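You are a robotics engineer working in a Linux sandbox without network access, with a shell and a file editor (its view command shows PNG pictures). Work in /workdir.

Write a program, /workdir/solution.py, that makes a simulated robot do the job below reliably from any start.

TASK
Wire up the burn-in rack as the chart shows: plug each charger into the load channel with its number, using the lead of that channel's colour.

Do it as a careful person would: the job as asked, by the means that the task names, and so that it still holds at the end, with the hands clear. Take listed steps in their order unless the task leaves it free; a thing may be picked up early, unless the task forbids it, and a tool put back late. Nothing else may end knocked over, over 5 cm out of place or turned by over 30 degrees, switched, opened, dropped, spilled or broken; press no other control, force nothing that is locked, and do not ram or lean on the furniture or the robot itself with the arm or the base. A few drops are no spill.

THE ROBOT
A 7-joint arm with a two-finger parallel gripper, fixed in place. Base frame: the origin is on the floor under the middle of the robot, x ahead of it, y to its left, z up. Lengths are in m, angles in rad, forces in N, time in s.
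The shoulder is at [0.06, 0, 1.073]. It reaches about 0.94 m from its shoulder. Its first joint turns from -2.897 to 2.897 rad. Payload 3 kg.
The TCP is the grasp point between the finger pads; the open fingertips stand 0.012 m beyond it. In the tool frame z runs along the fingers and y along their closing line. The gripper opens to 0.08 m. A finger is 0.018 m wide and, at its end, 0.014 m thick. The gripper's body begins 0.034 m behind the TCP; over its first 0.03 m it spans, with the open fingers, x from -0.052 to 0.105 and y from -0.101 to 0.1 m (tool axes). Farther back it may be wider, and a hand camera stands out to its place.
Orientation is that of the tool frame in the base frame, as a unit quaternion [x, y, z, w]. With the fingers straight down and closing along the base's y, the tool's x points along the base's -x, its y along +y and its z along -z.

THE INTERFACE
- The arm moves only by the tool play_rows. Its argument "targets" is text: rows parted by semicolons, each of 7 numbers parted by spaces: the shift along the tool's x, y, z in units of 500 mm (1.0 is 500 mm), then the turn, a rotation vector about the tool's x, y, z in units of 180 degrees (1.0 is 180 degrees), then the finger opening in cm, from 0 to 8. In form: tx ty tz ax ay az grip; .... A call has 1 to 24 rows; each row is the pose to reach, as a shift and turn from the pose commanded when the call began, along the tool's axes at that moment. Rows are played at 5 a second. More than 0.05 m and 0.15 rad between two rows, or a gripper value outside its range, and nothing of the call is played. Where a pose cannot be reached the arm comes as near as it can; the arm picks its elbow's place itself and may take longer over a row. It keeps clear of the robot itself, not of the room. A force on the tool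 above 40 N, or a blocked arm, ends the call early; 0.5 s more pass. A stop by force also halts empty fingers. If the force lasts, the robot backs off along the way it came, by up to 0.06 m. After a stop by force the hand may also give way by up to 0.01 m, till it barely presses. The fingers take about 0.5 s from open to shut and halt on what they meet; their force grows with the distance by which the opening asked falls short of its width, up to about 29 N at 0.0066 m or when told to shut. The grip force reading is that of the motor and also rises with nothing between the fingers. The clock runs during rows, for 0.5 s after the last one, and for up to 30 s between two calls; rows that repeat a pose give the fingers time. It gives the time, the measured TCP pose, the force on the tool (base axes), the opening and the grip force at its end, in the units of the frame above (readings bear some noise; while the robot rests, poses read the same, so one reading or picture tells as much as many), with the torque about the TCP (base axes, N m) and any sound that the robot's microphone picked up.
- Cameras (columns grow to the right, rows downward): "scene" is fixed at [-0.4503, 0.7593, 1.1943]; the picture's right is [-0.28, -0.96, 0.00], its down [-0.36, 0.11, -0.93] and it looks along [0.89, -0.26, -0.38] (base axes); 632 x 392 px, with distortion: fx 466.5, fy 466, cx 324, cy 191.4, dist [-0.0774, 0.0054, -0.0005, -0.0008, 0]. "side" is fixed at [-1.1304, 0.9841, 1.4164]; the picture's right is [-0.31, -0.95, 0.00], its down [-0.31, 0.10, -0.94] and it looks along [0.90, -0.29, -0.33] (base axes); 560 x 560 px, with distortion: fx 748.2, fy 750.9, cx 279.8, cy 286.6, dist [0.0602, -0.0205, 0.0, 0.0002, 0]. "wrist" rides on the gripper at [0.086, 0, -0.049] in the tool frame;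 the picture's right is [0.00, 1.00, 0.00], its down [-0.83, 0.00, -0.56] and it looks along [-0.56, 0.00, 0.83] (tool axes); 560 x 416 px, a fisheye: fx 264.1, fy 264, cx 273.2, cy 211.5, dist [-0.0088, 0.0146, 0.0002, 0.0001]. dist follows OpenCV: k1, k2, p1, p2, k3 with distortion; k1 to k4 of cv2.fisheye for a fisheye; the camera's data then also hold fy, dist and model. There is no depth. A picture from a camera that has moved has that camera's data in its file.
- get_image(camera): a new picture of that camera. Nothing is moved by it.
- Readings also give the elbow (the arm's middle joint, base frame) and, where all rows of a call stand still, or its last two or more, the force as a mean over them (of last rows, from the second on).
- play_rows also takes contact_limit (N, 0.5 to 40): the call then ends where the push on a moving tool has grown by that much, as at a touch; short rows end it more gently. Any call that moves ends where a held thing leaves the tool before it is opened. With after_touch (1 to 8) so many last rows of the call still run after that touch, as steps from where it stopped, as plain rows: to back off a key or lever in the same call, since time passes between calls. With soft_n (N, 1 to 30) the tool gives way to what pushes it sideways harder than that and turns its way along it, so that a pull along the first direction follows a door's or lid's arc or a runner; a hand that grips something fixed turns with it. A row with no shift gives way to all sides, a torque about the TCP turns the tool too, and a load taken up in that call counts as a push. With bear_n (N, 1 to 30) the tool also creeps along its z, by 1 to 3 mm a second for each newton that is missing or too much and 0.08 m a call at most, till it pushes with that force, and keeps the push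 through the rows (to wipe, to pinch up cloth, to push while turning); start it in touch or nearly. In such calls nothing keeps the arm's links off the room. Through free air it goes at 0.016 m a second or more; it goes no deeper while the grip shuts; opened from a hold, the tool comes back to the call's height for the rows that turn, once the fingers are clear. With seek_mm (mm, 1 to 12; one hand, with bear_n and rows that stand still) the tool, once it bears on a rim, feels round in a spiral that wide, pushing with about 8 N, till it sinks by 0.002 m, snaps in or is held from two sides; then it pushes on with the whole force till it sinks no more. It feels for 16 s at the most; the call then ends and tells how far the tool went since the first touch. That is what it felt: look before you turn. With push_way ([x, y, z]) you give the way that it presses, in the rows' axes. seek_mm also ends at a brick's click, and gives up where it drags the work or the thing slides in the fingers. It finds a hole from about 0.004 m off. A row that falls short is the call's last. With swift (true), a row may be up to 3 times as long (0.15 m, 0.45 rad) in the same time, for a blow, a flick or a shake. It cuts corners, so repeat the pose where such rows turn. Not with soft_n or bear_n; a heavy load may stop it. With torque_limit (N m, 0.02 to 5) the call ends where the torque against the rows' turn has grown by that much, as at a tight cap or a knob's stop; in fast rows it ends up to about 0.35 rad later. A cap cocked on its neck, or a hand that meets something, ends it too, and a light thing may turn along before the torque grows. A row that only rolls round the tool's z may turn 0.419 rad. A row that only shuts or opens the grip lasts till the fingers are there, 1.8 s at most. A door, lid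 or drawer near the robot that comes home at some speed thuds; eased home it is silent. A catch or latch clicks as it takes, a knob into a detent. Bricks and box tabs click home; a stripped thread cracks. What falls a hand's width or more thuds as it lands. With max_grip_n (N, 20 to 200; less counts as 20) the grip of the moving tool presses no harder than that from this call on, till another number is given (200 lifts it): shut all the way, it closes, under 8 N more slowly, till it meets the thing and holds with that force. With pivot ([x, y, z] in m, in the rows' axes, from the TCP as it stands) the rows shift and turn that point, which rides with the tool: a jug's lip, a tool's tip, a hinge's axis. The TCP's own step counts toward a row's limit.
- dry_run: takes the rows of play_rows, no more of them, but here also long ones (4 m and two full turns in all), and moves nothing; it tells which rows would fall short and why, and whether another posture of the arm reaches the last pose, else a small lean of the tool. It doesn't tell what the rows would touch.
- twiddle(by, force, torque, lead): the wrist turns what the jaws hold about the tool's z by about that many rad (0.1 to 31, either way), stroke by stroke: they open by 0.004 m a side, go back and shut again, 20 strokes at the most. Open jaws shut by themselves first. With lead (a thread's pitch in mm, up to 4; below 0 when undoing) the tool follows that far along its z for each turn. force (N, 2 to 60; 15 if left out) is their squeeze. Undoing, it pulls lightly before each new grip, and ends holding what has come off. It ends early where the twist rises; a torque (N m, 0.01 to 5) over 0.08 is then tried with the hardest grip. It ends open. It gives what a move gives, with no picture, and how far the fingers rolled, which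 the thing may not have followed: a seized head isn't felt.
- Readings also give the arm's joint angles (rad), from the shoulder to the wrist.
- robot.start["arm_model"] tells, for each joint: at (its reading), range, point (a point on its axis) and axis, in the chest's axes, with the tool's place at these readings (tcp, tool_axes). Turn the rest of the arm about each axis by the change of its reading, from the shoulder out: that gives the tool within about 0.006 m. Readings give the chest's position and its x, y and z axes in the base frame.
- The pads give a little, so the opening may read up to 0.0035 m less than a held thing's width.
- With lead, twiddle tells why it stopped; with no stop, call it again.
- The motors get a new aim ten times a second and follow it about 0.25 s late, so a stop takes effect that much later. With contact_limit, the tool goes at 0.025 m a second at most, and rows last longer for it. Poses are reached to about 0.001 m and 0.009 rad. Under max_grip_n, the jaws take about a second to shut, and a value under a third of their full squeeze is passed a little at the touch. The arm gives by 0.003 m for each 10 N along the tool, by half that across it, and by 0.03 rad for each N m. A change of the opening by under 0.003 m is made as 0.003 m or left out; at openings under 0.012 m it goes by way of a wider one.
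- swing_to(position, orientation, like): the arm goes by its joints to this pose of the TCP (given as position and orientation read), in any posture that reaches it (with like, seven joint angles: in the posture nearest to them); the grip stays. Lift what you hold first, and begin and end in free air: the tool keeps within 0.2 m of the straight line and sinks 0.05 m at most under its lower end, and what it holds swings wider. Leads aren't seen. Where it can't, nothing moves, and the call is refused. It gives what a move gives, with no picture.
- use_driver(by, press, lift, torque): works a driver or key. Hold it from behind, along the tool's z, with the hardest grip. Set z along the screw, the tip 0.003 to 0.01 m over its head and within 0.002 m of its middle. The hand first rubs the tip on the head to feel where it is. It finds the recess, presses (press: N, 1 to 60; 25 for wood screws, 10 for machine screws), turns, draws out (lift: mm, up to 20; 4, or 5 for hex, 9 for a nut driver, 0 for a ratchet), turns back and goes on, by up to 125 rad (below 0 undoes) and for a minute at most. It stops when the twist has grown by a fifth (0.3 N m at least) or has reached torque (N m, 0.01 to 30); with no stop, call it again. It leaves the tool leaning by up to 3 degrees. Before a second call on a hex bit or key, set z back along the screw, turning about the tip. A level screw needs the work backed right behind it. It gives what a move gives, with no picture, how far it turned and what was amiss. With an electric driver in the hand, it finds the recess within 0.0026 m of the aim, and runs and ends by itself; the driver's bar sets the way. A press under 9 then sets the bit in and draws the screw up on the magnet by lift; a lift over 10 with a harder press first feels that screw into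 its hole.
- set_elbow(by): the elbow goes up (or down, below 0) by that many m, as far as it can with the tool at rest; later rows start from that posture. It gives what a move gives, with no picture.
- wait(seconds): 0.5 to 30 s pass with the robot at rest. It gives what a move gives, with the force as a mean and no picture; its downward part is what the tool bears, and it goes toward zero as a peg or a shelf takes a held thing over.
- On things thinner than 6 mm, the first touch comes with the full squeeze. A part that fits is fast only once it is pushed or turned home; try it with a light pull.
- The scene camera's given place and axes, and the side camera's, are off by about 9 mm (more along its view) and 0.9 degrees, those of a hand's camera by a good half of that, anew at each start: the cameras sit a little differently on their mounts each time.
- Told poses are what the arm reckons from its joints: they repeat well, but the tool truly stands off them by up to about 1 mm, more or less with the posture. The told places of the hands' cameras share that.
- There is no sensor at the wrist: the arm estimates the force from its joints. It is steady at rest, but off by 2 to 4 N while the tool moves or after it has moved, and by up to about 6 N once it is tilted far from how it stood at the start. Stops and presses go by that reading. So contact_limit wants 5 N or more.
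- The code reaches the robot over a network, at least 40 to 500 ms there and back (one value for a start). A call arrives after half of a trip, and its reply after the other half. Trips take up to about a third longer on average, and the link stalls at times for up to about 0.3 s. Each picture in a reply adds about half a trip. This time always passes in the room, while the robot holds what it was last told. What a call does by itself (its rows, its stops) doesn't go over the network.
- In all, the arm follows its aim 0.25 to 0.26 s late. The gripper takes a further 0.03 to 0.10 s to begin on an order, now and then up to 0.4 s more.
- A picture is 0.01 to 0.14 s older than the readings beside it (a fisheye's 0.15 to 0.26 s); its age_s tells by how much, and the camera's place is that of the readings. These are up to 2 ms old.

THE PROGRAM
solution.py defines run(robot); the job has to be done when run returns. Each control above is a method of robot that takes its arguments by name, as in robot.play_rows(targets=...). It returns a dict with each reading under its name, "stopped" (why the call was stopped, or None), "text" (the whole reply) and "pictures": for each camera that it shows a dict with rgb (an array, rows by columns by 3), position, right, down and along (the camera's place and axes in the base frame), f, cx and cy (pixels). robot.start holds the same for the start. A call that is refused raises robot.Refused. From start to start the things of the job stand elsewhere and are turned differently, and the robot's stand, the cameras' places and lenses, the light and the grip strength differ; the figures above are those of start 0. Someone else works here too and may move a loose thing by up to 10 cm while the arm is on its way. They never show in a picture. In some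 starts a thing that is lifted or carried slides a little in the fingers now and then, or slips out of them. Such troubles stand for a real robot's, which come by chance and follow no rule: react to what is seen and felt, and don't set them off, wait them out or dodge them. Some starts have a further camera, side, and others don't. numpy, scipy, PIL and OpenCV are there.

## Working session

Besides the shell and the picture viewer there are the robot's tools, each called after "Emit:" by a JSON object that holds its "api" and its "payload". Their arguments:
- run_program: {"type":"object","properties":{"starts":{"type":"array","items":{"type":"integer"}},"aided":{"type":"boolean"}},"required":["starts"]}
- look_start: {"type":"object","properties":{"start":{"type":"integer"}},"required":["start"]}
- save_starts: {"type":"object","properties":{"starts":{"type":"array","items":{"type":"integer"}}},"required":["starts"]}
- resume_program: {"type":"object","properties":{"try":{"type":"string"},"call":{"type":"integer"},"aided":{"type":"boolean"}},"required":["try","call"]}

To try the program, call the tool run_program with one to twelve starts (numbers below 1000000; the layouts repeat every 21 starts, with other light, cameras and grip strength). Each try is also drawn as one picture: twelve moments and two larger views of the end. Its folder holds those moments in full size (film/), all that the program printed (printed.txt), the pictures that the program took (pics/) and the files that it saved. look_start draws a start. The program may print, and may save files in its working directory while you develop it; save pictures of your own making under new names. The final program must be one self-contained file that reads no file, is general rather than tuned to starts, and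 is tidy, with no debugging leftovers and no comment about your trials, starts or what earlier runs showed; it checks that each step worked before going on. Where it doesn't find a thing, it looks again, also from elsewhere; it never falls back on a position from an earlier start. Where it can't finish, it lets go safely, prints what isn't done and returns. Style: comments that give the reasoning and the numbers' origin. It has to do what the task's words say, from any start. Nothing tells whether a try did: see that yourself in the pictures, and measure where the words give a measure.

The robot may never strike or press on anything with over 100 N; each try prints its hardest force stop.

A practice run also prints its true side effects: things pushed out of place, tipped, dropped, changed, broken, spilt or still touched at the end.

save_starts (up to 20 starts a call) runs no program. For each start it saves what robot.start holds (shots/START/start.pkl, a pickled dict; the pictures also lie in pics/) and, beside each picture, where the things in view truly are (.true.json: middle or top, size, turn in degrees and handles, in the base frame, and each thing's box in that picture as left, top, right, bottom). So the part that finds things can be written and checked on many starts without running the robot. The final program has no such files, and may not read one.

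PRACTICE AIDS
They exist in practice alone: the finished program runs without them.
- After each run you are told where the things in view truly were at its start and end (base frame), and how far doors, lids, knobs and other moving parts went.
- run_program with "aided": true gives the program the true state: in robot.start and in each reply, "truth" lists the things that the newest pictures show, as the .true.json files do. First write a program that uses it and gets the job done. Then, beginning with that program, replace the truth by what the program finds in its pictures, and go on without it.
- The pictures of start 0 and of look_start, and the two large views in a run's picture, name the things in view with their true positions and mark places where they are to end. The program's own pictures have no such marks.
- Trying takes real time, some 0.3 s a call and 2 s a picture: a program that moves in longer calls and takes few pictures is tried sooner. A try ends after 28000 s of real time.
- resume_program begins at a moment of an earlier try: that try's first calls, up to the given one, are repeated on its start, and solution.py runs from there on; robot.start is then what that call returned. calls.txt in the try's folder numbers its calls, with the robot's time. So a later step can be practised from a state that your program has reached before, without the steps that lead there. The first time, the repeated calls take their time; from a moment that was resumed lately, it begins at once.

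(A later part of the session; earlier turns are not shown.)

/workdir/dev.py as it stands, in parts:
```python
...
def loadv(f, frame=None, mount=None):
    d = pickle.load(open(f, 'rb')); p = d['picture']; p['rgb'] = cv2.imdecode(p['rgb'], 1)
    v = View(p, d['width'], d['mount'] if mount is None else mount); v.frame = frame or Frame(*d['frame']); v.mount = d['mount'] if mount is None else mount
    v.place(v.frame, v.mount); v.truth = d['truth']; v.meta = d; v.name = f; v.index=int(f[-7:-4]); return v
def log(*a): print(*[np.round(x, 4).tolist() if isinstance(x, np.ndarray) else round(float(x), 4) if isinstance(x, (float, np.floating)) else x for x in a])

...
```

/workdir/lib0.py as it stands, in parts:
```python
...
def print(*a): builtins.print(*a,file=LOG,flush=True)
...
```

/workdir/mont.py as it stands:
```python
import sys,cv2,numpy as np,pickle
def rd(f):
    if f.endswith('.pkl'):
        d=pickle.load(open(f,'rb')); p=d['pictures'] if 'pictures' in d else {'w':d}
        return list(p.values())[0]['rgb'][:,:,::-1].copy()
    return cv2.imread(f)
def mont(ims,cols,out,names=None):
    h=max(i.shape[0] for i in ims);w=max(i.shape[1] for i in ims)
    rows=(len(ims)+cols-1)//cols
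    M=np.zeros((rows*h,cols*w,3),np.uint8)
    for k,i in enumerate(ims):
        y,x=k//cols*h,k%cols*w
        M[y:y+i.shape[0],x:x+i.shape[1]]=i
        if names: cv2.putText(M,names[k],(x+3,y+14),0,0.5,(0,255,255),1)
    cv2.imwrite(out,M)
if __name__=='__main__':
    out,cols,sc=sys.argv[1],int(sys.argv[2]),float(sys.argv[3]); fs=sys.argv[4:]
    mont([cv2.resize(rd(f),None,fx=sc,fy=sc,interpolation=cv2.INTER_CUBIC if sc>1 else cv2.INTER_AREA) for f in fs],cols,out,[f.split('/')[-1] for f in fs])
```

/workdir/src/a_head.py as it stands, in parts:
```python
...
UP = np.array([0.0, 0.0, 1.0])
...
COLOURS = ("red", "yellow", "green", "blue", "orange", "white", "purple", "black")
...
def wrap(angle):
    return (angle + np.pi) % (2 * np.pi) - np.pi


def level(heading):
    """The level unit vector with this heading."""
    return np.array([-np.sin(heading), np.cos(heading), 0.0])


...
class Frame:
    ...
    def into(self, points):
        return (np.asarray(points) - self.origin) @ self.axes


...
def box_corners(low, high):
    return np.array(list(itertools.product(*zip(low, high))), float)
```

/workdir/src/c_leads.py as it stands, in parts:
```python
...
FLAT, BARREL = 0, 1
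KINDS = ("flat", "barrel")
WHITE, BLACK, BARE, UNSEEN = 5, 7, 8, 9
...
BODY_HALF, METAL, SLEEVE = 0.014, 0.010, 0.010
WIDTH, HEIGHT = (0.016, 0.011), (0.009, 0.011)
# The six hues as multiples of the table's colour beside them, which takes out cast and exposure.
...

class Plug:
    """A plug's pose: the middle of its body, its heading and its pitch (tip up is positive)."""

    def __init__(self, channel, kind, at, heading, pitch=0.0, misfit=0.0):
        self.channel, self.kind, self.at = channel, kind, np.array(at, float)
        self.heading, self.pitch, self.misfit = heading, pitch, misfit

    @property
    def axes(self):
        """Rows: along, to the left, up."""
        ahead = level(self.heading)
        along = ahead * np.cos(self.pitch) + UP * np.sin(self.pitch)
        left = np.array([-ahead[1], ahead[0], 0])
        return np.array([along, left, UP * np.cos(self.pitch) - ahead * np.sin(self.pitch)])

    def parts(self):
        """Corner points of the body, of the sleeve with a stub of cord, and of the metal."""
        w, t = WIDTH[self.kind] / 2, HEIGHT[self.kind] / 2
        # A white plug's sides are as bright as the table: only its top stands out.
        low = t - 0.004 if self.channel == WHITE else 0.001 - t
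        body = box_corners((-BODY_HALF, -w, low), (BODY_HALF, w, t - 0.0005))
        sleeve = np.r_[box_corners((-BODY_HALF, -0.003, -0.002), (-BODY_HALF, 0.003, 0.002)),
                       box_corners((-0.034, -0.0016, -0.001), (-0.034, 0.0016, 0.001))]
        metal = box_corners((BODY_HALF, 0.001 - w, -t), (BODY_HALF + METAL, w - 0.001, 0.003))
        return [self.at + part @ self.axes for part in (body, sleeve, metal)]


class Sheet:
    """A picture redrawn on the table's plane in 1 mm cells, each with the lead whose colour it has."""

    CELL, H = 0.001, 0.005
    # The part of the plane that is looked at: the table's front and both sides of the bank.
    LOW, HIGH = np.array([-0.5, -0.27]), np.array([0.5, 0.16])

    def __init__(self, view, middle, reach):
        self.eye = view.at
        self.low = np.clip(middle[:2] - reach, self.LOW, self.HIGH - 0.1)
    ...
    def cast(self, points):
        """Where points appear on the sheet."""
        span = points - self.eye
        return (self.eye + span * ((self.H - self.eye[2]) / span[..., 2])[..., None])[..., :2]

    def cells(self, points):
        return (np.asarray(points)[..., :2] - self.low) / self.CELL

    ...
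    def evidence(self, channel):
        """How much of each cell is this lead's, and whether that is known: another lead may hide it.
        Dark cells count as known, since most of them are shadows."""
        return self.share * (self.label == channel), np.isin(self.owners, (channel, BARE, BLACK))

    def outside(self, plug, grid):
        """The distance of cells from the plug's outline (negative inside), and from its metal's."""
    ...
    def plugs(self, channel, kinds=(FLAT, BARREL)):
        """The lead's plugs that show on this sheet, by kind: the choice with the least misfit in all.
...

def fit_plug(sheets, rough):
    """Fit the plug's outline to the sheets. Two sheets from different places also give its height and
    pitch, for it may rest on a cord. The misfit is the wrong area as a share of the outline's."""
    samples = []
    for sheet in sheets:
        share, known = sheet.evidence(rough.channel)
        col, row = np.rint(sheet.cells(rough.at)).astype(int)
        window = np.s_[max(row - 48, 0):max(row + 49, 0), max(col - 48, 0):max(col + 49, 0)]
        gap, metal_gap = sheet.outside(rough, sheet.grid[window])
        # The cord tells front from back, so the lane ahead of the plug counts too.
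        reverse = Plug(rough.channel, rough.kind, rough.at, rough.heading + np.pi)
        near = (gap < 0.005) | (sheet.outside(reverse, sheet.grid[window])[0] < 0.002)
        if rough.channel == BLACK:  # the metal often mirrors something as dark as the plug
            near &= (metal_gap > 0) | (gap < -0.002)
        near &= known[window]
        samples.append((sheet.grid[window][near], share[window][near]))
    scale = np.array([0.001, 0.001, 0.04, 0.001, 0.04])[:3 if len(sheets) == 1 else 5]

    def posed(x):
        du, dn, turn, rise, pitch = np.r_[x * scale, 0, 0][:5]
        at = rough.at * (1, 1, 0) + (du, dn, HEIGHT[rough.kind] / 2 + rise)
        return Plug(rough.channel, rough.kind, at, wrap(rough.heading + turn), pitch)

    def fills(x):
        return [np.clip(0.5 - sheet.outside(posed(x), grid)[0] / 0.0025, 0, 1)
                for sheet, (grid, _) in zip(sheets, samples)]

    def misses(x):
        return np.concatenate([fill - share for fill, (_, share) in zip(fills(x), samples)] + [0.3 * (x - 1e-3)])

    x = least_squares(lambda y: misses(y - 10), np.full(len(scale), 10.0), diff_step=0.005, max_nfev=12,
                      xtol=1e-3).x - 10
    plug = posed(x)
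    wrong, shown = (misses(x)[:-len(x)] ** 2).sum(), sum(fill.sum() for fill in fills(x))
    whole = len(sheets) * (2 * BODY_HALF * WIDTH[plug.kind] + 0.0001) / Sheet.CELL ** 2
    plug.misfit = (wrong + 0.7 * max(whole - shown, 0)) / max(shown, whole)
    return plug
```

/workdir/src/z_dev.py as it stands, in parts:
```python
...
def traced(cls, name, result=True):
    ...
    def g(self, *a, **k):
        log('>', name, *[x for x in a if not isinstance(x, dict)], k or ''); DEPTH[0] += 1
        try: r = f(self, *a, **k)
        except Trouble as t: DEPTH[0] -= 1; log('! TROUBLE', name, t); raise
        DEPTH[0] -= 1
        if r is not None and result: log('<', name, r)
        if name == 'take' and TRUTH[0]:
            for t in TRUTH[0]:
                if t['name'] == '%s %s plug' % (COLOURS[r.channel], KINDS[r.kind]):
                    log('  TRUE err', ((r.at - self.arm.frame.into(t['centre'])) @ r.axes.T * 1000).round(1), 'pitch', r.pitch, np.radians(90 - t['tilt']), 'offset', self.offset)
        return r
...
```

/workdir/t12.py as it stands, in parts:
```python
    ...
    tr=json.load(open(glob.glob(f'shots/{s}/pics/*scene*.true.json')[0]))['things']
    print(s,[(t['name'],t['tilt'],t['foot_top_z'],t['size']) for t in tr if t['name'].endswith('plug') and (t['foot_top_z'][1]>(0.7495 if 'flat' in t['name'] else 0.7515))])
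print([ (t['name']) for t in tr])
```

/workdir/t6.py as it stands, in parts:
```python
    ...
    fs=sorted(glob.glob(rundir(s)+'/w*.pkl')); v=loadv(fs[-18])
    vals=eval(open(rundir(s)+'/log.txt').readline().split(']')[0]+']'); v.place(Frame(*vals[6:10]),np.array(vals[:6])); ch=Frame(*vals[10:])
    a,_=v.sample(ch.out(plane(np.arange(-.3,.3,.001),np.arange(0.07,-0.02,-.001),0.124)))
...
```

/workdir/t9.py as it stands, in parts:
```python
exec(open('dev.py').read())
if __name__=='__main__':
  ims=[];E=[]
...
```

View /workdir/v/a.png

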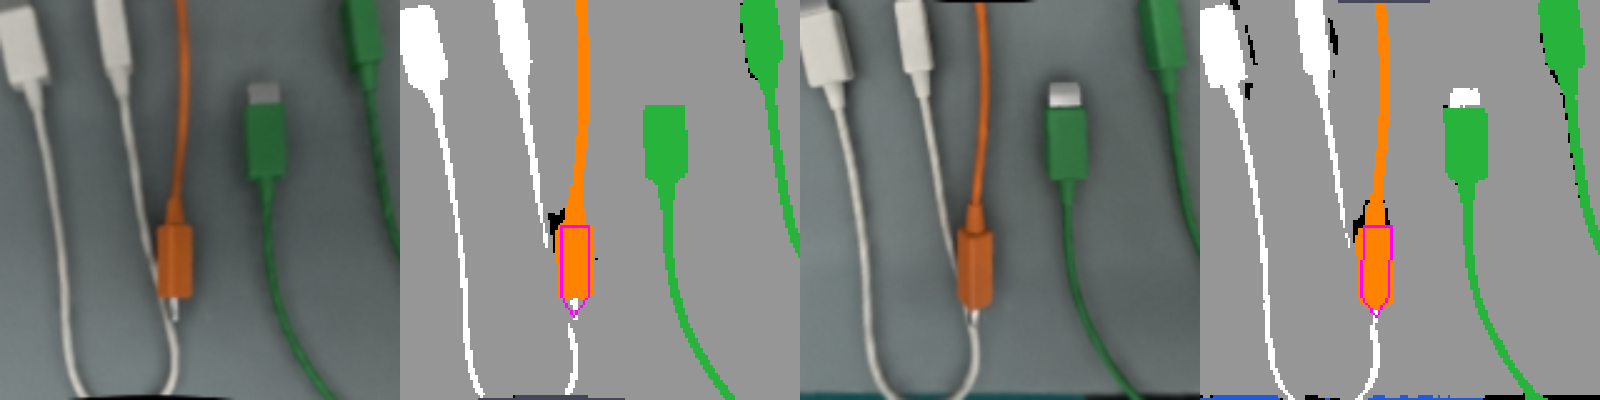

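```bash
cd /workdir && python3 - <<'E'
s=open('src/c_leads.py').read()
a=s.index('class Plug:'); b=s.index('class Sheet:')
s=s[:a]+'''class Plug:
    """A plug's pose: the middle of its body, its heading, its pitch (tip up is positive) and its roll."""

    def __init__(self, channel, kind, at, heading, pitch=0.0, roll=0.0):
        self.channel, self.kind, self.at = channel, kind, np.array(at, float)
        self.heading, self.pitch, self.roll, self.misfit = heading, pitch, roll, 0.0

    @property
    def axes(self):
        """Rows, before the roll: along, to the left, up."""
        ahead = level(self.heading)
        along = ahead * np.cos(self.pitch) + UP * np.sin(self.pitch)
        left = np.array([-ahead[1], ahead[0], 0])
        return np.array([along, left, UP * np.cos(self.pitch) - ahead * np.sin(self.pitch)])

    @property
    def section(self):
        """The corners of the body's cross-section (left, up), less their rounding."""
        s, c = np.sin(self.roll), np.cos(self.roll)
        half = np.array([WIDTH[self.kind], HEIGHT[self.kind]]) / 2 - 0.0004
        return box_corners(-half, half) @ [[c, s], [-s, c]]

    def parts(self):
        """Corner points of the body, of the sleeve with a stub of cord, and of the metal."""
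        w, t = WIDTH[self.kind] / 2, HEIGHT[self.kind] / 2
        section = self.section + np.sign(self.section) * (0.0004, 0)
        # The lower edges lie in shade; a white plug's sides are as dull as the table nearly to the top.
        section[:, 1] = np.maximum(section[:, 1], t - 0.004 if self.channel == WHITE else 0.001 - t)
        body = np.array([(along, *corner) for along in (-BODY_HALF, BODY_HALF) for corner in section])
        sleeve = np.r_[box_corners((-BODY_HALF, -0.003, -0.002), (-BODY_HALF, 0.003, 0.002)),
                       box_corners((-STUB, -0.0018, -0.001), (-STUB, 0.0018, 0.001))]
        metal = box_corners((BODY_HALF, 0.001 - w, -t), (BODY_HALF + METAL, w - 0.001, 0.003))
        return [self.at + part @ self.axes for part in (body, sleeve, metal)]


'''+s[b:]
s=s.replace("WIDTH, HEIGHT = (0.016","STUB = 0.034\nWIDTH, HEIGHT = (0.016")
a=s.index('def fit_plug')
s=s[:a]+'''def fit_plug(sheets, rough):
    """Fit the plug's outline to the sheets. Two sheets from different places also give its height and
    pitch, for it may rest on a cord. The misfit is the wrong area as a share of the outline's."""
    samples = []
    for sheet in sheets:
        share, known = sheet.evidence(rough.channel)
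        col, row = np.rint(sheet.cells(rough.at)).astype(int)
        window = np.s_[max(row - 48, 0):max(row + 49, 0), max(col - 48, 0):max(col + 49, 0)]
        gap, metal_gap = sheet.outside(rough, sheet.grid[window])
        # The cord tells front from back, so the lane ahead of the plug counts too.
        reverse = Plug(rough.channel, rough.kind, rough.at, rough.heading + np.pi)
        near = (gap < 0.005) | (sheet.outside(reverse, sheet.grid[window])[0] < 0.002)
        if rough.channel in (WHITE, BLACK):  # the metal often mirrors something as bright or dark as these
            near &= (metal_gap > 0) | (gap < -0.002)
        if len(sheets) > 1:  # the cord behind the sleeve bends up or down, which isn't the plug's pitch
            near &= (sheet.grid[window] - sheet.cast(rough.at)) @ level(rough.heading)[:2] > -CUT
        near &= known[window]
        samples.append((sheet.grid[window][near], share[window][near]))
    # Steps in u, n and heading; in height and pitch; in roll. Its cord can hold a barrel plug on edge.
    steps = np.array([0.001, 0.001, 0.04, 0.001, 0.04, 0.15])
    free = np.array([True] * 3 + [len(sheets) > 1] * 2 + [rough.kind == BARREL and ROLL])

    def posed(x):
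        change = np.zeros(6)
        change[free] = x * steps[free]
        plug = Plug(rough.channel, rough.kind, rough.at + (*change[:2], 0), wrap(rough.heading + change[2]),
                    change[4], change[5] + 0.3 * free[5])
        plug.at[2] = plug.section[:, 1].max() + 0.0004 + change[3]
        return plug

    def fills(x):
        return [np.clip(0.5 - sheet.outside(posed(x), grid)[0] / 0.0025, 0, 1)
                for sheet, (grid, _) in zip(sheets, samples)]

    def misses(x):
        return np.concatenate([fill - share for fill, (_, share) in zip(fills(x), samples)] + [0.3 * x])

    x = least_squares(lambda y: misses(y - 10), np.full(free.sum(), 10.0), diff_step=0.005, max_nfev=12,
                      xtol=1e-3).x - 10
    plug = posed(x)
    wrong, shown = (misses(x)[:-len(x)] ** 2).sum(), sum(fill.sum() for fill in fills(x))
    whole = len(sheets) * (2 * BODY_HALF * WIDTH[plug.kind] + 0.00005) / Sheet.CELL ** 2
    plug.misfit = (wrong + 0.7 * max(whole - shown, 0)) / max(shown, whole)
    return plug


CUT, ROLL = 0.022, True
'''
open('src/c_leads.py','w').write(s)
E
cat > t18.py <<'E'
exec(open('dev.py').read())
import re
def pairs(pattern):
    out=[]
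    for d in sorted(glob.glob(pattern)):
        looks=[]
        L=open(d+'/log.txt').read().split('\n')
        for i,l in enumerate(L):
            m=re.search(r'look w(\d+)',l)
            if m: looks.append(int(m.group(1)))
            m=re.search(r"< look_down \['S', 'P\((\w+) (\w+) (\[.*?\])",l)
            if m:
                w=[re.search(r' w (0\.\d+)',x) for x in L[i:i+7]]; w=[x.group(1) for x in w if x]
                out.append((d,looks[-2],looks[-1],COLOURS.index(m.group(1)),KINDS.index(m.group(2)),np.array(eval(m.group(3))),w[-1] if w else ''))
    return out
if __name__=='__main__':
  data=[]
  for d,a,b,c,k,at,w in pairs(sys.argv[1]):
    V=[loadv(f'{d}/w{i:03d}.pkl') for i in (a,b)]
    t=[t for t in V[1].truth or [] if t['name']=='%s %s plug'%(COLOURS[c],KINDS[k])]
    data.append((d,[Sheet(v,at,0.1) for v in V],c,k,V[0].frame.into(t[0]['centre']) if t else None,t[0] if t else None,w,V[0].frame))
  for CUT,ROLL in ((1,False),(1,True),(0.022,True),(0.018,True)):
    E={0:[],1:[]}; print('==',CUT,ROLL)
    for d,S,c,k,at,t,w,fr in data:
        p1=S[1].plugs(c,(k,)).get(k)
        p=fit_plug(S,p1)
        if t is not None:
            h=np.radians(t['yaw']+90)-fr.yaw; tp=np.radians(90-t['tilt'])*np.sign(np.cos(h-p.heading))
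            E[k].append([*((p.at-at)@p.axes.T*1000),p.pitch,tp,p.misfit])
        if CUT==0.022 and k==1: print(d[-8:],COLOURS[c],w,'h %.1f pitch %.2f roll %.2f (%.2f) misfit %.2f (%.2f)'%(p.at[2]*1000,p.pitch,p.roll,p1.roll,p.misfit,p1.misfit),np.round(E[k][-1],2) if t else '',t and t['foot_top_z'])
    for k in E: print(k,np.mean(E[k],0).round(3),np.std(E[k],0).round(3))
E
python3 t18.py 'runs/016*'
```

```text
== 1 False
0 [0.699 0.056 0.027 0.038 0.    0.056] [0.284 0.203 0.688 0.016 0.    0.003]
1 [-1.213  0.075  0.257  0.002  0.019  0.097] [0.497 0.35  0.433 0.031 0.02  0.029]
== 1 True
0 [0.699 0.056 0.027 0.038 0.    0.056] [0.284 0.203 0.688 0.016 0.    0.003]
1 [-1.137  0.124  0.223 -0.003  0.019  0.082] [0.426 0.289 0.318 0.021 0.02  0.01 ]
== 0.022 True
6_start0 purple 0.0101 h 3.5 pitch 0.03 roll 0.09 (0.07) misfit 0.03 (0.07)  None
6_start0 white 0.0104 h 7.6 pitch -0.11 roll 0.00 (-0.01) misfit 0.04 (0.08)  None
6_start0 white 0.014 h 7.5 pitch -0.20 roll 0.18 (0.20) misfit 0.03 (0.09)  None
6_start0 white 0.014 h 6.3 pitch -0.13 roll 0.27 (0.20) misfit 0.03 (0.09)  None
6_start0 white 0.014 h 8.3 pitch -0.20 roll 0.15 (0.20) misfit 0.03 (0.09)  None
6_start0 white 0.014 h 6.4 pitch -0.15 roll 0.28 (0.22) misfit 0.03 (0.08)  None
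6_start0 white 0.0144 h 7.9 pitch -0.20 roll 0.19 (0.24) misfit 0.03 (0.08)  None
_start14 black 0.0101 h 2.0 pitch -0.02 roll 0.34 (0.14) misfit 0.05 (0.06)  None
_start14 purple 0.0101 h 5.4 pitch -0.01 roll 0.05 (0.04) misfit 0.03 (0.08)  None
_start14 purple 0.0131 h 6.6 pitch 0.01 roll 0.26 (0.40) misfit 0.07 (0.09)  None
_start14 purple 0.0133 h 6.4 pitch -0.00 roll 0.70 (0.36) misfit 0.04 (0.09)  None
_start14 purple 0.0131 h 6.7 pitch -0.02 roll 0.25 (0.39) misfit 0.07 (0.08)  None
_start14 purple 0.0099 h 7.1 pitch -0.03 roll 0.66 (0.39) misfit 0.04 (0.08)  None
_start14 purple 0.0099 h 6.2 pitch -0.01 roll 0.19 (0.34) misfit 0.08 (0.09)  None
6_start2 orange 0.0104 h 6.1 pitch 0.03 roll 0.51 (0.45) misfit 0.04 (0.08) [-1.38  0.47 -0.33  0.03  0.    0.04] [0.74, 0.755]
6_start2 blue 0.01 h 4.4 pitch -0.03 roll -0.06 (0.06) misfit 0.03 (0.07) [-1.08  0.24 -0.04 -0.03  0.    0.03] [0.74, 0.751]
6_start2 red 0.0104 h 5.8 pitch -0.09 roll -0.06 (0.04) misfit 0.03 (0.08) [-0.22  0.15  0.3  -0.09  0.07  0.03] [0.739, 0.754]
6_start2 yellow 0.0104 h 4.7 pitch -0.04 roll -0.09 (0.10) misfit 0.03 (0.07) [-0.69 -0.37  0.27 -0.04  0.    0.03] [0.74, 0.751]
6_start2 green 0.0141 h 6.1 pitch 0.01 roll 0.28 (0.39) misfit 0.05 (0.07) [-0.27  0.65 -0.37  0.01  0.    0.05] [0.74, 0.755]
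6_start2 green 0.0141 h 6.7 pitch -0.05 roll 0.38 (0.38) misfit 0.07 (0.04) [-0.7  -0.03  0.2  -0.05  0.02  0.07] [0.74, 0.756]
6_start2 green 0.0141 h 6.9 pitch -0.03 roll 0.29 (0.40) misfit 0.06 (0.08) [-0.97  0.03  0.41 -0.03  0.02  0.06] [0.74, 0.756]
6_start2 green 0.0141 h 6.3 pitch -0.03 roll 0.54 (0.38) misfit 0.03 (0.04) [-0.75 -0.15 -0.2  -0.03  0.02  0.03] [0.74, 0.756]
6_start2 green 0.0137 h 6.5 pitch -0.04 roll 0.34 (0.38) misfit 0.04 (0.07) [-0.95 -0.21 -0.01 -0.04  0.02  0.04] [0.74, 0.756]
6_start2 green 0.0137 h 6.6 pitch -0.04 roll 0.34 (0.32) misfit 0.04 (0.08) [-0.12  0.09  0.16 -0.04  0.02  0.04] [0.74, 0.756]
6_start5 black 0.0101 h 4.3 pitch 0.02 roll 0.21 (0.11) misfit 0.04 (0.05)  None
6_start5 purple 0.0101 h 4.5 pitch 0.02 roll 0.12 (0.06) misfit 0.04 (0.07)  None
6_start5 orange 0.0101 h 5.2 pitch 0.03 roll 0.14 (0.09) misfit 0.04 (0.08) [-1.01  0.19 -0.24  0.03  0.    0.04] [0.74, 0.751]
6_start5 white 0.0101 h 4.7 pitch -0.13 roll 0.00 (0.00) misfit 0.04 (0.09)  None
6_start5 blue 0.0101 h 6.0 pitch -0.08 roll -0.06 (0.08) misfit 0.03 (0.07) [-0.55  0.12  0.49 -0.08  0.02  0.03] [0.74, 0.752]
6_start5 red 0.0101 h 5.7 pitch -0.10 roll -0.08 (0.03) misfit 0.03 (0.08) [-0.45 -0.05  0.22 -0.1   0.05  0.03] [0.739, 0.753]
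6_start5 green 0.0101 h 4.6 pitch -0.05 roll -0.10 (0.03) misfit 0.03 (0.08) [-0.63 -0.15 -0.87 -0.05  0.03  0.03] [0.74, 0.752]
6_start5 yellow 0.0101 h 5.2 pitch 0.00 roll -0.07 (0.09) misfit 0.03 (0.07) [-0.97  0.63 -0.3   0.    0.02  0.03] [0.74, 0.752]
0 [ 1.066  0.065 -0.102  0.002  0.     0.027] [0.313 0.216 0.67  0.018 0.    0.002]
1 [-0.716  0.109 -0.021 -0.032  0.019  0.039] [0.342 0.287 0.353 0.037 0.02  0.012]
== 0.018 True
0 [ 1.088e+00  6.500e-02 -1.040e-01 -1.000e-03  0.000e+00  2.500e-02] [0.31  0.216 0.652 0.019 0.    0.003]
1 [-0.699  0.099 -0.034 -0.032  0.019  0.034] [0.342 0.287 0.353 0.041 0.02  0.008]
```

```bash
cd /workdir; ls; cat build.sh; wc -l src/*; cat src/a_head.py src/b_view.py
```

```text
__pycache__
ba0.py
ba1.py
banks.pkl
build.sh
crop.py
dev.py
full.py
g0.pkl
g1.pkl
geo.py
hand.py
lib0.py
mkres.py
mont.py
pics
runs
shots
solution.py
src
start0
t1.py
t10.py
t11.py
t12.py
t13.py
t14.py
t15.py
t16.py
t17.py
t18.py
t2.py
t3.py
t4.py
t5.py
t6.py
t7.py
t8.py
t9.py
t_mont.py
v
#!/bin/sh
cd /workdir; if [ "$1" = final ]; then cat src/[a-w]_*.py > solution.py; else cat src/[a-w]_*.py src/z_dev.py $1 > solution.py; fi; python3 -m py_compile solution.py && wc -l solution.py
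   80 src/a_head.py
  236 src/b_view.py
  255 src/c_leads.py
  119 src/d_arm.py
   49 src/e_survey.py
   70 src/f_grip.py
  329 src/g_job.py
   13 src/x_probe.py
   11 src/x_survey.py
   61 src/z_dev.py
 1223 total
"""Wire the burn-in rack: for each channel, its lead's flat plug goes into the charger and its barrel
plug into the load bank.

Planning is done in the bank's frame: the origin is on the table under the middle of the bank's front
face, u runs to the right (channel 1 to 8), n into the rack and h up. A heading is measured from n,
anticlockwise. Lengths are in m, angles in rad.
"""
import itertools

import cv2
import numpy as np
from scipy import ndimage
from scipy.optimize import least_squares
from scipy.spatial.transform import Rotation

UP = np.array([0.0, 0.0, 1.0])
AHEAD = np.array([0.0, 1.0, 0.0])

# The chart's colours, channel 1 first, and how they look to the cameras.
COLOURS = ("red", "yellow", "green", "blue", "orange", "white", "purple", "black")
LABEL_RGB = np.array([(175, 45, 45), (215, 180, 35), (50, 140, 65), (45, 80, 185),
                      (215, 105, 35), (215, 215, 210), (115, 60, 165), (45, 47, 52)], float)
BANK_RGB = np.array((55.0, 80.0, 115.0))

# The rack's dimensions, triangulated from hand-camera pictures. The table's height and the chargers'
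# place behind the bank only start the search: the survey measures both.
TABLE_Z = 0.74
PITCH = 0.062
CHANNEL_U = (np.arange(8) - 3.5) * PITCH
BANK_HALF, BANK_DEPTH, BANK_TOP = 0.252, 0.07, 0.06
LABEL_HALF, LABEL_N, STRIP_H = 0.0223, (0.0026, 0.0326), (0.046, 0.055)
SOCKET_H, SOCKET_RADIUS = 0.031, 0.0025
PORT_N, PORT_H, PORT_HALF = 0.1057, 0.1112, (0.0067, 0.0027)
# The bank and the chargers as boxes (low and high corner), with room for the play between the two.
FIXTURES = np.array([[(-BANK_HALF, 0, 0), (BANK_HALF, BANK_DEPTH, BANK_TOP)], [(-0.3, 0.085, 0), (0.3, 0.35, 0.13)]])


class Trouble(Exception):
    """A step didn't work; the caller lets go and looks again."""


def wrap(angle):
    return (angle + np.pi) % (2 * np.pi) - np.pi


def level(heading):
    """The level unit vector with this heading."""
    return np.array([-np.sin(heading), np.cos(heading), 0.0])


def tool_axes(heading, tilt=0.0):
    """The tool's axes (columns) for a plug with this heading. The camera is then over the cord, and a
    positive tilt points the fingers forward, which brings the wrist nearer to the shoulder."""
    ahead = level(heading)
    down = np.array([-ahead, np.cross(UP, ahead), -UP]).T
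    return down @ Rotation.from_rotvec([0, -tilt, 0]).as_matrix()


class Frame:
    """A level frame whose second axis has the given yaw in the parent frame."""

    def __init__(self, x, y, z, yaw):
        self.origin, self.yaw = np.array([x, y, z], float), yaw
        s, c = np.sin(yaw), np.cos(yaw)
        self.axes = np.array([[s, c, 0], [-c, s, 0], [0, 0, 1]])

    def out(self, points):
        return np.asarray(points) @ self.axes.T + self.origin

    def into(self, points):
        return (np.asarray(points) - self.origin) @ self.axes


BASE = Frame(0, 0, 0, np.pi / 2)


def box_corners(low, high):
    return np.array(list(itertools.product(*zip(low, high))), float)


# ---------------------------------------------------------------- pictures

class View:
    """One picture, with its camera placed in a chosen frame."""

    # The hand camera's told place and axes (rows: right, down, along) in the tool frame.
    MOUNT_AT = np.array([0.086, 0.0, -0.049])
    MOUNT_AXES = np.array([[0, 1, 0], [-0.8269, 0, -0.5623], [-0.5623, 0, 0.8269]])

    def __init__(self, picture, opening=None, mount=np.zeros(6)):
        """opening is the fingers', for a picture of the hand camera."""
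        self.picture, self.opening = picture, opening
        self.rgb = picture["rgb"]
        self.told_axes = np.array([picture["right"], picture["down"], picture["along"]], float)
        self.told_at = np.array(picture["position"], float)
        self.place(BASE, mount)
        self.clear = self.clear_pixels()

    def place(self, frame, mount):
        """Put the camera into a frame; mount is its true shift and turn from the told pose."""
        self.at = frame.into(self.told_at + mount[:3] @ self.told_axes)
        self.axes = Rotation.from_rotvec(mount[3:]).as_matrix().T @ self.told_axes @ frame.axes
        return self

    def project(self, points):
        """Pixels of points; those that the lens doesn't cover land far outside the picture."""
        p, k = self.picture, self.picture["dist"]
        x, y, z = np.moveaxis((np.asarray(points) - self.at) @ self.axes.T, -1, 0)
        if p["model"] == "fisheye":
            r = np.maximum(np.hypot(x, y), 1e-9)
            t = np.arctan2(r, z)
            t2 = t * t
            scale = np.where(t < 1.5, t * (1 + t2 * (k[0] + t2 * (k[1] + t2 * (k[2] + t2 * k[3])))), 9) / r
        else:
            z = np.maximum(z, 1e-3)
            r2 = (x * x + y * y) / z ** 2
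            scale = np.where(r2 < 1.2, 1 + r2 * (k[0] + r2 * k[1]), 9) / z
        return np.stack([p["cx"] + p["f"] * scale * x, p["cy"] + p["fy"] * scale * y], -1)

    def tool_pose(self):
        """The TCP and the tool's axes in the base frame. The camera's told pose has finer digits than
        the plain readings."""
        axes = Rotation.from_matrix(self.told_axes.T @ self.MOUNT_AXES).as_matrix()
        return self.told_at - axes @ self.MOUNT_AT, axes

    def clear_pixels(self):
        """Where the picture shows the room, not the hand or the fisheye's black corners."""
        clear = np.ones(self.rgb.shape[:2], np.uint8)
        if self.opening is None:
            return clear
        p = self.picture
        rows, cols = np.indices(clear.shape)
        clear[np.hypot(cols - p["cx"], rows - p["cy"]) > 1.04 * p["f"]] = 0
        tcp, axes = self.tool_pose()
        y = self.opening / 2
        parts = [box_corners((-0.011, y - 0.001, -0.016), (0.010, y + 0.016, 0.0135)),
                 np.r_[box_corners((-0.011, y, -0.016), (0.011, y + 0.017, -0.008)),
                       box_corners((-0.012, y + 0.006, -0.036), (0.016, y + 0.034, -0.030))]]
        for part, side in itertools.product(parts, (1, -1)):
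            outline = self.project(tcp + part * (1, side, 1) @ axes.T).astype(np.int32)
            cv2.fillConvexPoly(clear, cv2.convexHull(outline), 0)
        palm = np.array([(0.032, y, -0.032) for y in np.linspace(-0.11, 0.11, 15)])
        edge = self.project(tcp + palm @ axes.T)
        cv2.fillPoly(clear, [np.r_[edge, [(2000, 2000), (-2000, 2000)]].astype(np.int32)], 0)
        return clear

    def sample(self, points, image=None):
        """The picture's colours at a two-dimensional array of points, and which of them are in view."""
        q = self.project(points).astype(np.float32)
        return (cv2.remap(self.rgb if image is None else image, q, None, cv2.INTER_LINEAR),
                cv2.remap(self.clear, q, None, cv2.INTER_NEAREST) > 0)


def plane(us, ns, hs):
    """A grid of points; one of the three coordinates is a single number."""
    return np.squeeze(np.stack(np.meshgrid(us, ns, hs), -1))


def chroma(rgb):
    """Two colour ratios and the brightness, as logarithms: shade then changes the last alone."""
    r, g, b = np.moveaxis(np.log(np.asarray(rgb, np.float32) + 12), -1, 0)
    return np.stack([r - g, b - (r + g) / 2, (r + g + b) / 3], -1)


def likeness(features, rgb):
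    """0 to 1; the widths cover the cameras' colour casts and exposures."""
    return np.exp(-0.5 * (((features - chroma(rgb)) / np.float32([0.25, 0.3, 0.55])) ** 2).sum(-1))


# ---------------------------------------------------------------- finding the rack

def spot_bank(view):
    """Search a picture for the row of eight labels on navy. Gives a score (up to 8) and a rough frame."""
    cell = 0.005
    ticks = np.arange(-1.1, 1.1, cell)
    rgb, seen = view.place(BASE, np.zeros(6)).sample(plane(ticks, ticks, TABLE_Z + BANK_TOP))
    features = chroma(rgb)
    labels = [cv2.blur(likeness(features, c) * seen, (4, 4)) for c in LABEL_RGB]
    navy = cv2.blur(likeness(features, BANK_RGB) * seen, (2, 2))
    yaws = np.radians(np.arange(0, 360, 1.5))
    right, ahead = np.c_[np.sin(yaws), -np.cos(yaws)], np.c_[np.cos(yaws), np.sin(yaws)]
    best = (0.0, None)
    for k in (0, 1, 2, 4, 6):  # the colours that stand out from a grey room seed the search
        seeds = np.argwhere(labels[k] > 0.35)[:, ::-1]
        if not len(seeds):
            continue
        seeds = seeds[::len(seeds) // 1500 + 1]

        def at(image, u, n):
            q = np.clip(np.rint(seeds[:, None] + (u * right + n * ahead) / cell).astype(int), 0, len(ticks) - 1)
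            return image[q[..., 1], q[..., 0]]

        score = sum(at(labels[c], u, 0) * (0.4 + 0.3 * at(navy, u + PITCH / 2, 0.01) + 0.3 * at(navy, u, 0.032))
                    for c, u in enumerate(CHANNEL_U - CHANNEL_U[k]))
        i, j = np.unravel_index(score.argmax(), score.shape)
        if score[i, j] > best[0]:
            x, y = ticks[seeds[i]] - CHANNEL_U[k] * right[j] - np.mean(LABEL_N) * ahead[j]
            best = (score[i, j], Frame(x, y, TABLE_Z, wrap(yaws[j])))
    return best


def rack_outlines():
    """Short pieces (two ends each) of the edges of the labels, strips, sockets and ports; with each,
    from how far it can be measured, and whether it is on a charger."""
    def quad(corners, count):
        corners = np.array(corners)
        return [(a + (b - a) * t, a + (b - a) * (t + 0.01)) for a, b in zip(corners, np.roll(corners, 1, 0))
                for t in np.linspace(0.2, 0.8, count)]

    ring = ((-1, 0), (1, 0), (1, 1), (-1, 1))
    pieces, ranges, on_charger = [], [], []
    for u in CHANNEL_U:
        label = quad([(u + s * LABEL_HALF, LABEL_N[i], BANK_TOP) for s, i in ring], 4)
        strip = quad([(u + s * LABEL_HALF, 0, STRIP_H[i]) for s, i in ring], 4)
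        socket = [[(u + SOCKET_RADIUS * np.cos(b), 0, SOCKET_H + SOCKET_RADIUS * np.sin(b)) for b in (a, a + 0.01)]
                  for a in np.arange(8) * np.pi / 4]
        port = quad([(u + s * PORT_HALF[0], 0, PORT_H + (2 * i - 1) * PORT_HALF[1]) for s, i in ring], 3)
        for group, limit in ((label, 0.3), (strip, 0.25), (socket, 0.16), (port, 0.3)):
            pieces += group
            ranges += [limit] * len(group)
            on_charger += [group is port] * len(group)
    return np.array(pieces), np.array(ranges), np.array(on_charger)


def find_edges(view, pieces, reach):
    """The strongest edge within reach (px) across each piece: found or not, its pixel and its normal."""
    start, end = np.moveaxis(view.project(pieces), 1, 0)
    normal = (end - start)[:, ::-1] * (-1, 1)
    normal /= np.linalg.norm(normal, axis=1)[:, None] + 1e-12
    steps = np.arange(-reach - 0.5, reach + 0.51, 0.25)
    line = (start[:, None] + normal[:, None] * steps[:, None]).astype(np.float32)
    profile = cv2.remap(cv2.GaussianBlur(view.rgb.astype(np.float32), (0, 0), 0.6), line, None, cv2.INTER_LINEAR)
    slope = np.linalg.norm(profile[:, 4:] - profile[:, :-4], axis=-1)
    peak = slope.argmax(1)
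    found = (peak > 0) & (peak < slope.shape[1] - 1) & (slope.max(1) > 6)
    found &= cv2.remap(view.clear, line, None, cv2.INTER_NEAREST).all(1)
    weight = np.clip(slope - 0.7 * slope.max(1)[:, None], 0, None)
    offset = weight @ steps[2:-2] / (weight.sum(1) + 1e-9)
    return found, start + normal * offset[:, None], normal


def best_patch(match, seen, size, surround):
    """Where a box of this size (cells) best stands out in a match map, and by how much."""
    outer = tuple(s + 2 * surround for s in size)
    inside, around = cv2.blur(match, size), cv2.blur(match, outer)
    share = np.prod(size) / np.prod(outer)
    score = (inside - around) / (1 - share) * (cv2.blur(seen.astype(np.float32), outer) > 0.97)
    return np.unravel_index(score.argmax(), score.shape), score.max()


class Rack:
    """The bank's frame, the chargers' frame within it, and the hand camera's true mount, all fitted
    together: views at several headings and tilts tell the mount's error from the rack's place."""

    def __init__(self, rough):
        self.start = np.r_[np.zeros(6), rough.origin, rough.yaw, 0, PORT_N, 0, np.pi / 2]
        self.adopt(self.start)

    def adopt(self, values):
        self.values, self.mount = values, values[:6]
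        self.frame, self.chargers = Frame(*values[6:10]), Frame(*values[10:])

    def solve(self, views, sightings, noise):
        """sightings, per view: model points, on a charger or not, their pixels, the measured directions."""
        # One sigma: the mount as the robot's data give it, the rest loose.
        prior = np.r_[[0.004] * 3, [0.007] * 3, 0.05, 0.05, 0.01, 0.2, 0.02, 0.01, 0.005, 0.02]

        def misses(values):
            self.adopt(values)
            out = [(values - self.start) / prior * noise]
            for view, (points, on_charger, pixels, normals) in zip(views, sightings):
                points = np.where(on_charger[:, None], self.chargers.out(points), points)
                out.append(((view.place(self.frame, self.mount).project(points) - pixels) * normals).sum(1))
            return np.concatenate(out)

        fit = least_squares(misses, self.values, loss="cauchy", f_scale=noise, x_scale=prior)
        return np.median(abs(misses(fit.x)))

    def middles(self, view, ports):
        """Sightings of the middles of the labels (and ports), searched for within 2 cm of the model."""
        view.place(self.frame, self.mount)
        points, on_charger, pixels = [], [], []
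        for u, rgb in zip(CHANNEL_U, LABEL_RGB):
            middle = np.array([u, np.mean(LABEL_N), BANK_TOP])
            grid = middle + plane(np.arange(-45, 46), np.arange(-38, 39), 0) * 0.001
            image, seen = view.sample(grid)
            cell, score = best_patch(likeness(chroma(image), rgb), seen, (45, 31), 3)
            if score > 0.2:
                points, on_charger, pixels = points + [middle], on_charger + [False], pixels + [view.project(grid[cell])]
            middle = np.array([u, 0, PORT_H])
            grid = self.chargers.out(middle + plane(np.arange(-50, 51), 0, np.arange(-20, 21)).swapaxes(0, 1) * 0.0005)
            image, seen = view.sample(grid)
            cell, score = best_patch(-chroma(image)[..., 2], seen, (27, 11), 4)
            if ports and score > 0.4:
                points, on_charger, pixels = points + [middle], on_charger + [True], pixels + [view.project(grid[cell])]
        twice = np.repeat(np.arange(len(points)), 2)
        return (np.reshape(points, (-1, 3))[twice], np.array(on_charger, bool)[twice],
                np.reshape(pixels, (-1, 2))[twice], np.tile(np.eye(2), (len(points), 1)))

    def fit(self, views):
        """Middles first, then edges. True if the model sits on the pictures."""
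        for ports in (False, True, True):
            self.solve(views, [self.middles(view, ports) for view in views], 2.0)
        pieces, ranges, on_charger = rack_outlines()
        for reach in (3, 2, 1.5, 1.5):
            placed = np.where(on_charger[:, None, None], self.chargers.out(pieces), pieces)
            sightings = []
            for view in views:
                found, pixels, normals = find_edges(view, placed, reach)
                found &= np.linalg.norm(placed[:, 0] - view.at, axis=1) < ranges
                sightings.append((pieces[found, 0], on_charger[found], pixels[found], normals[found]))
            self.miss = self.solve(views, sightings, 0.5)
        self.count = sum(s[1].sum() for s in sightings)
        return self.miss < 0.35 and self.count > 100
```

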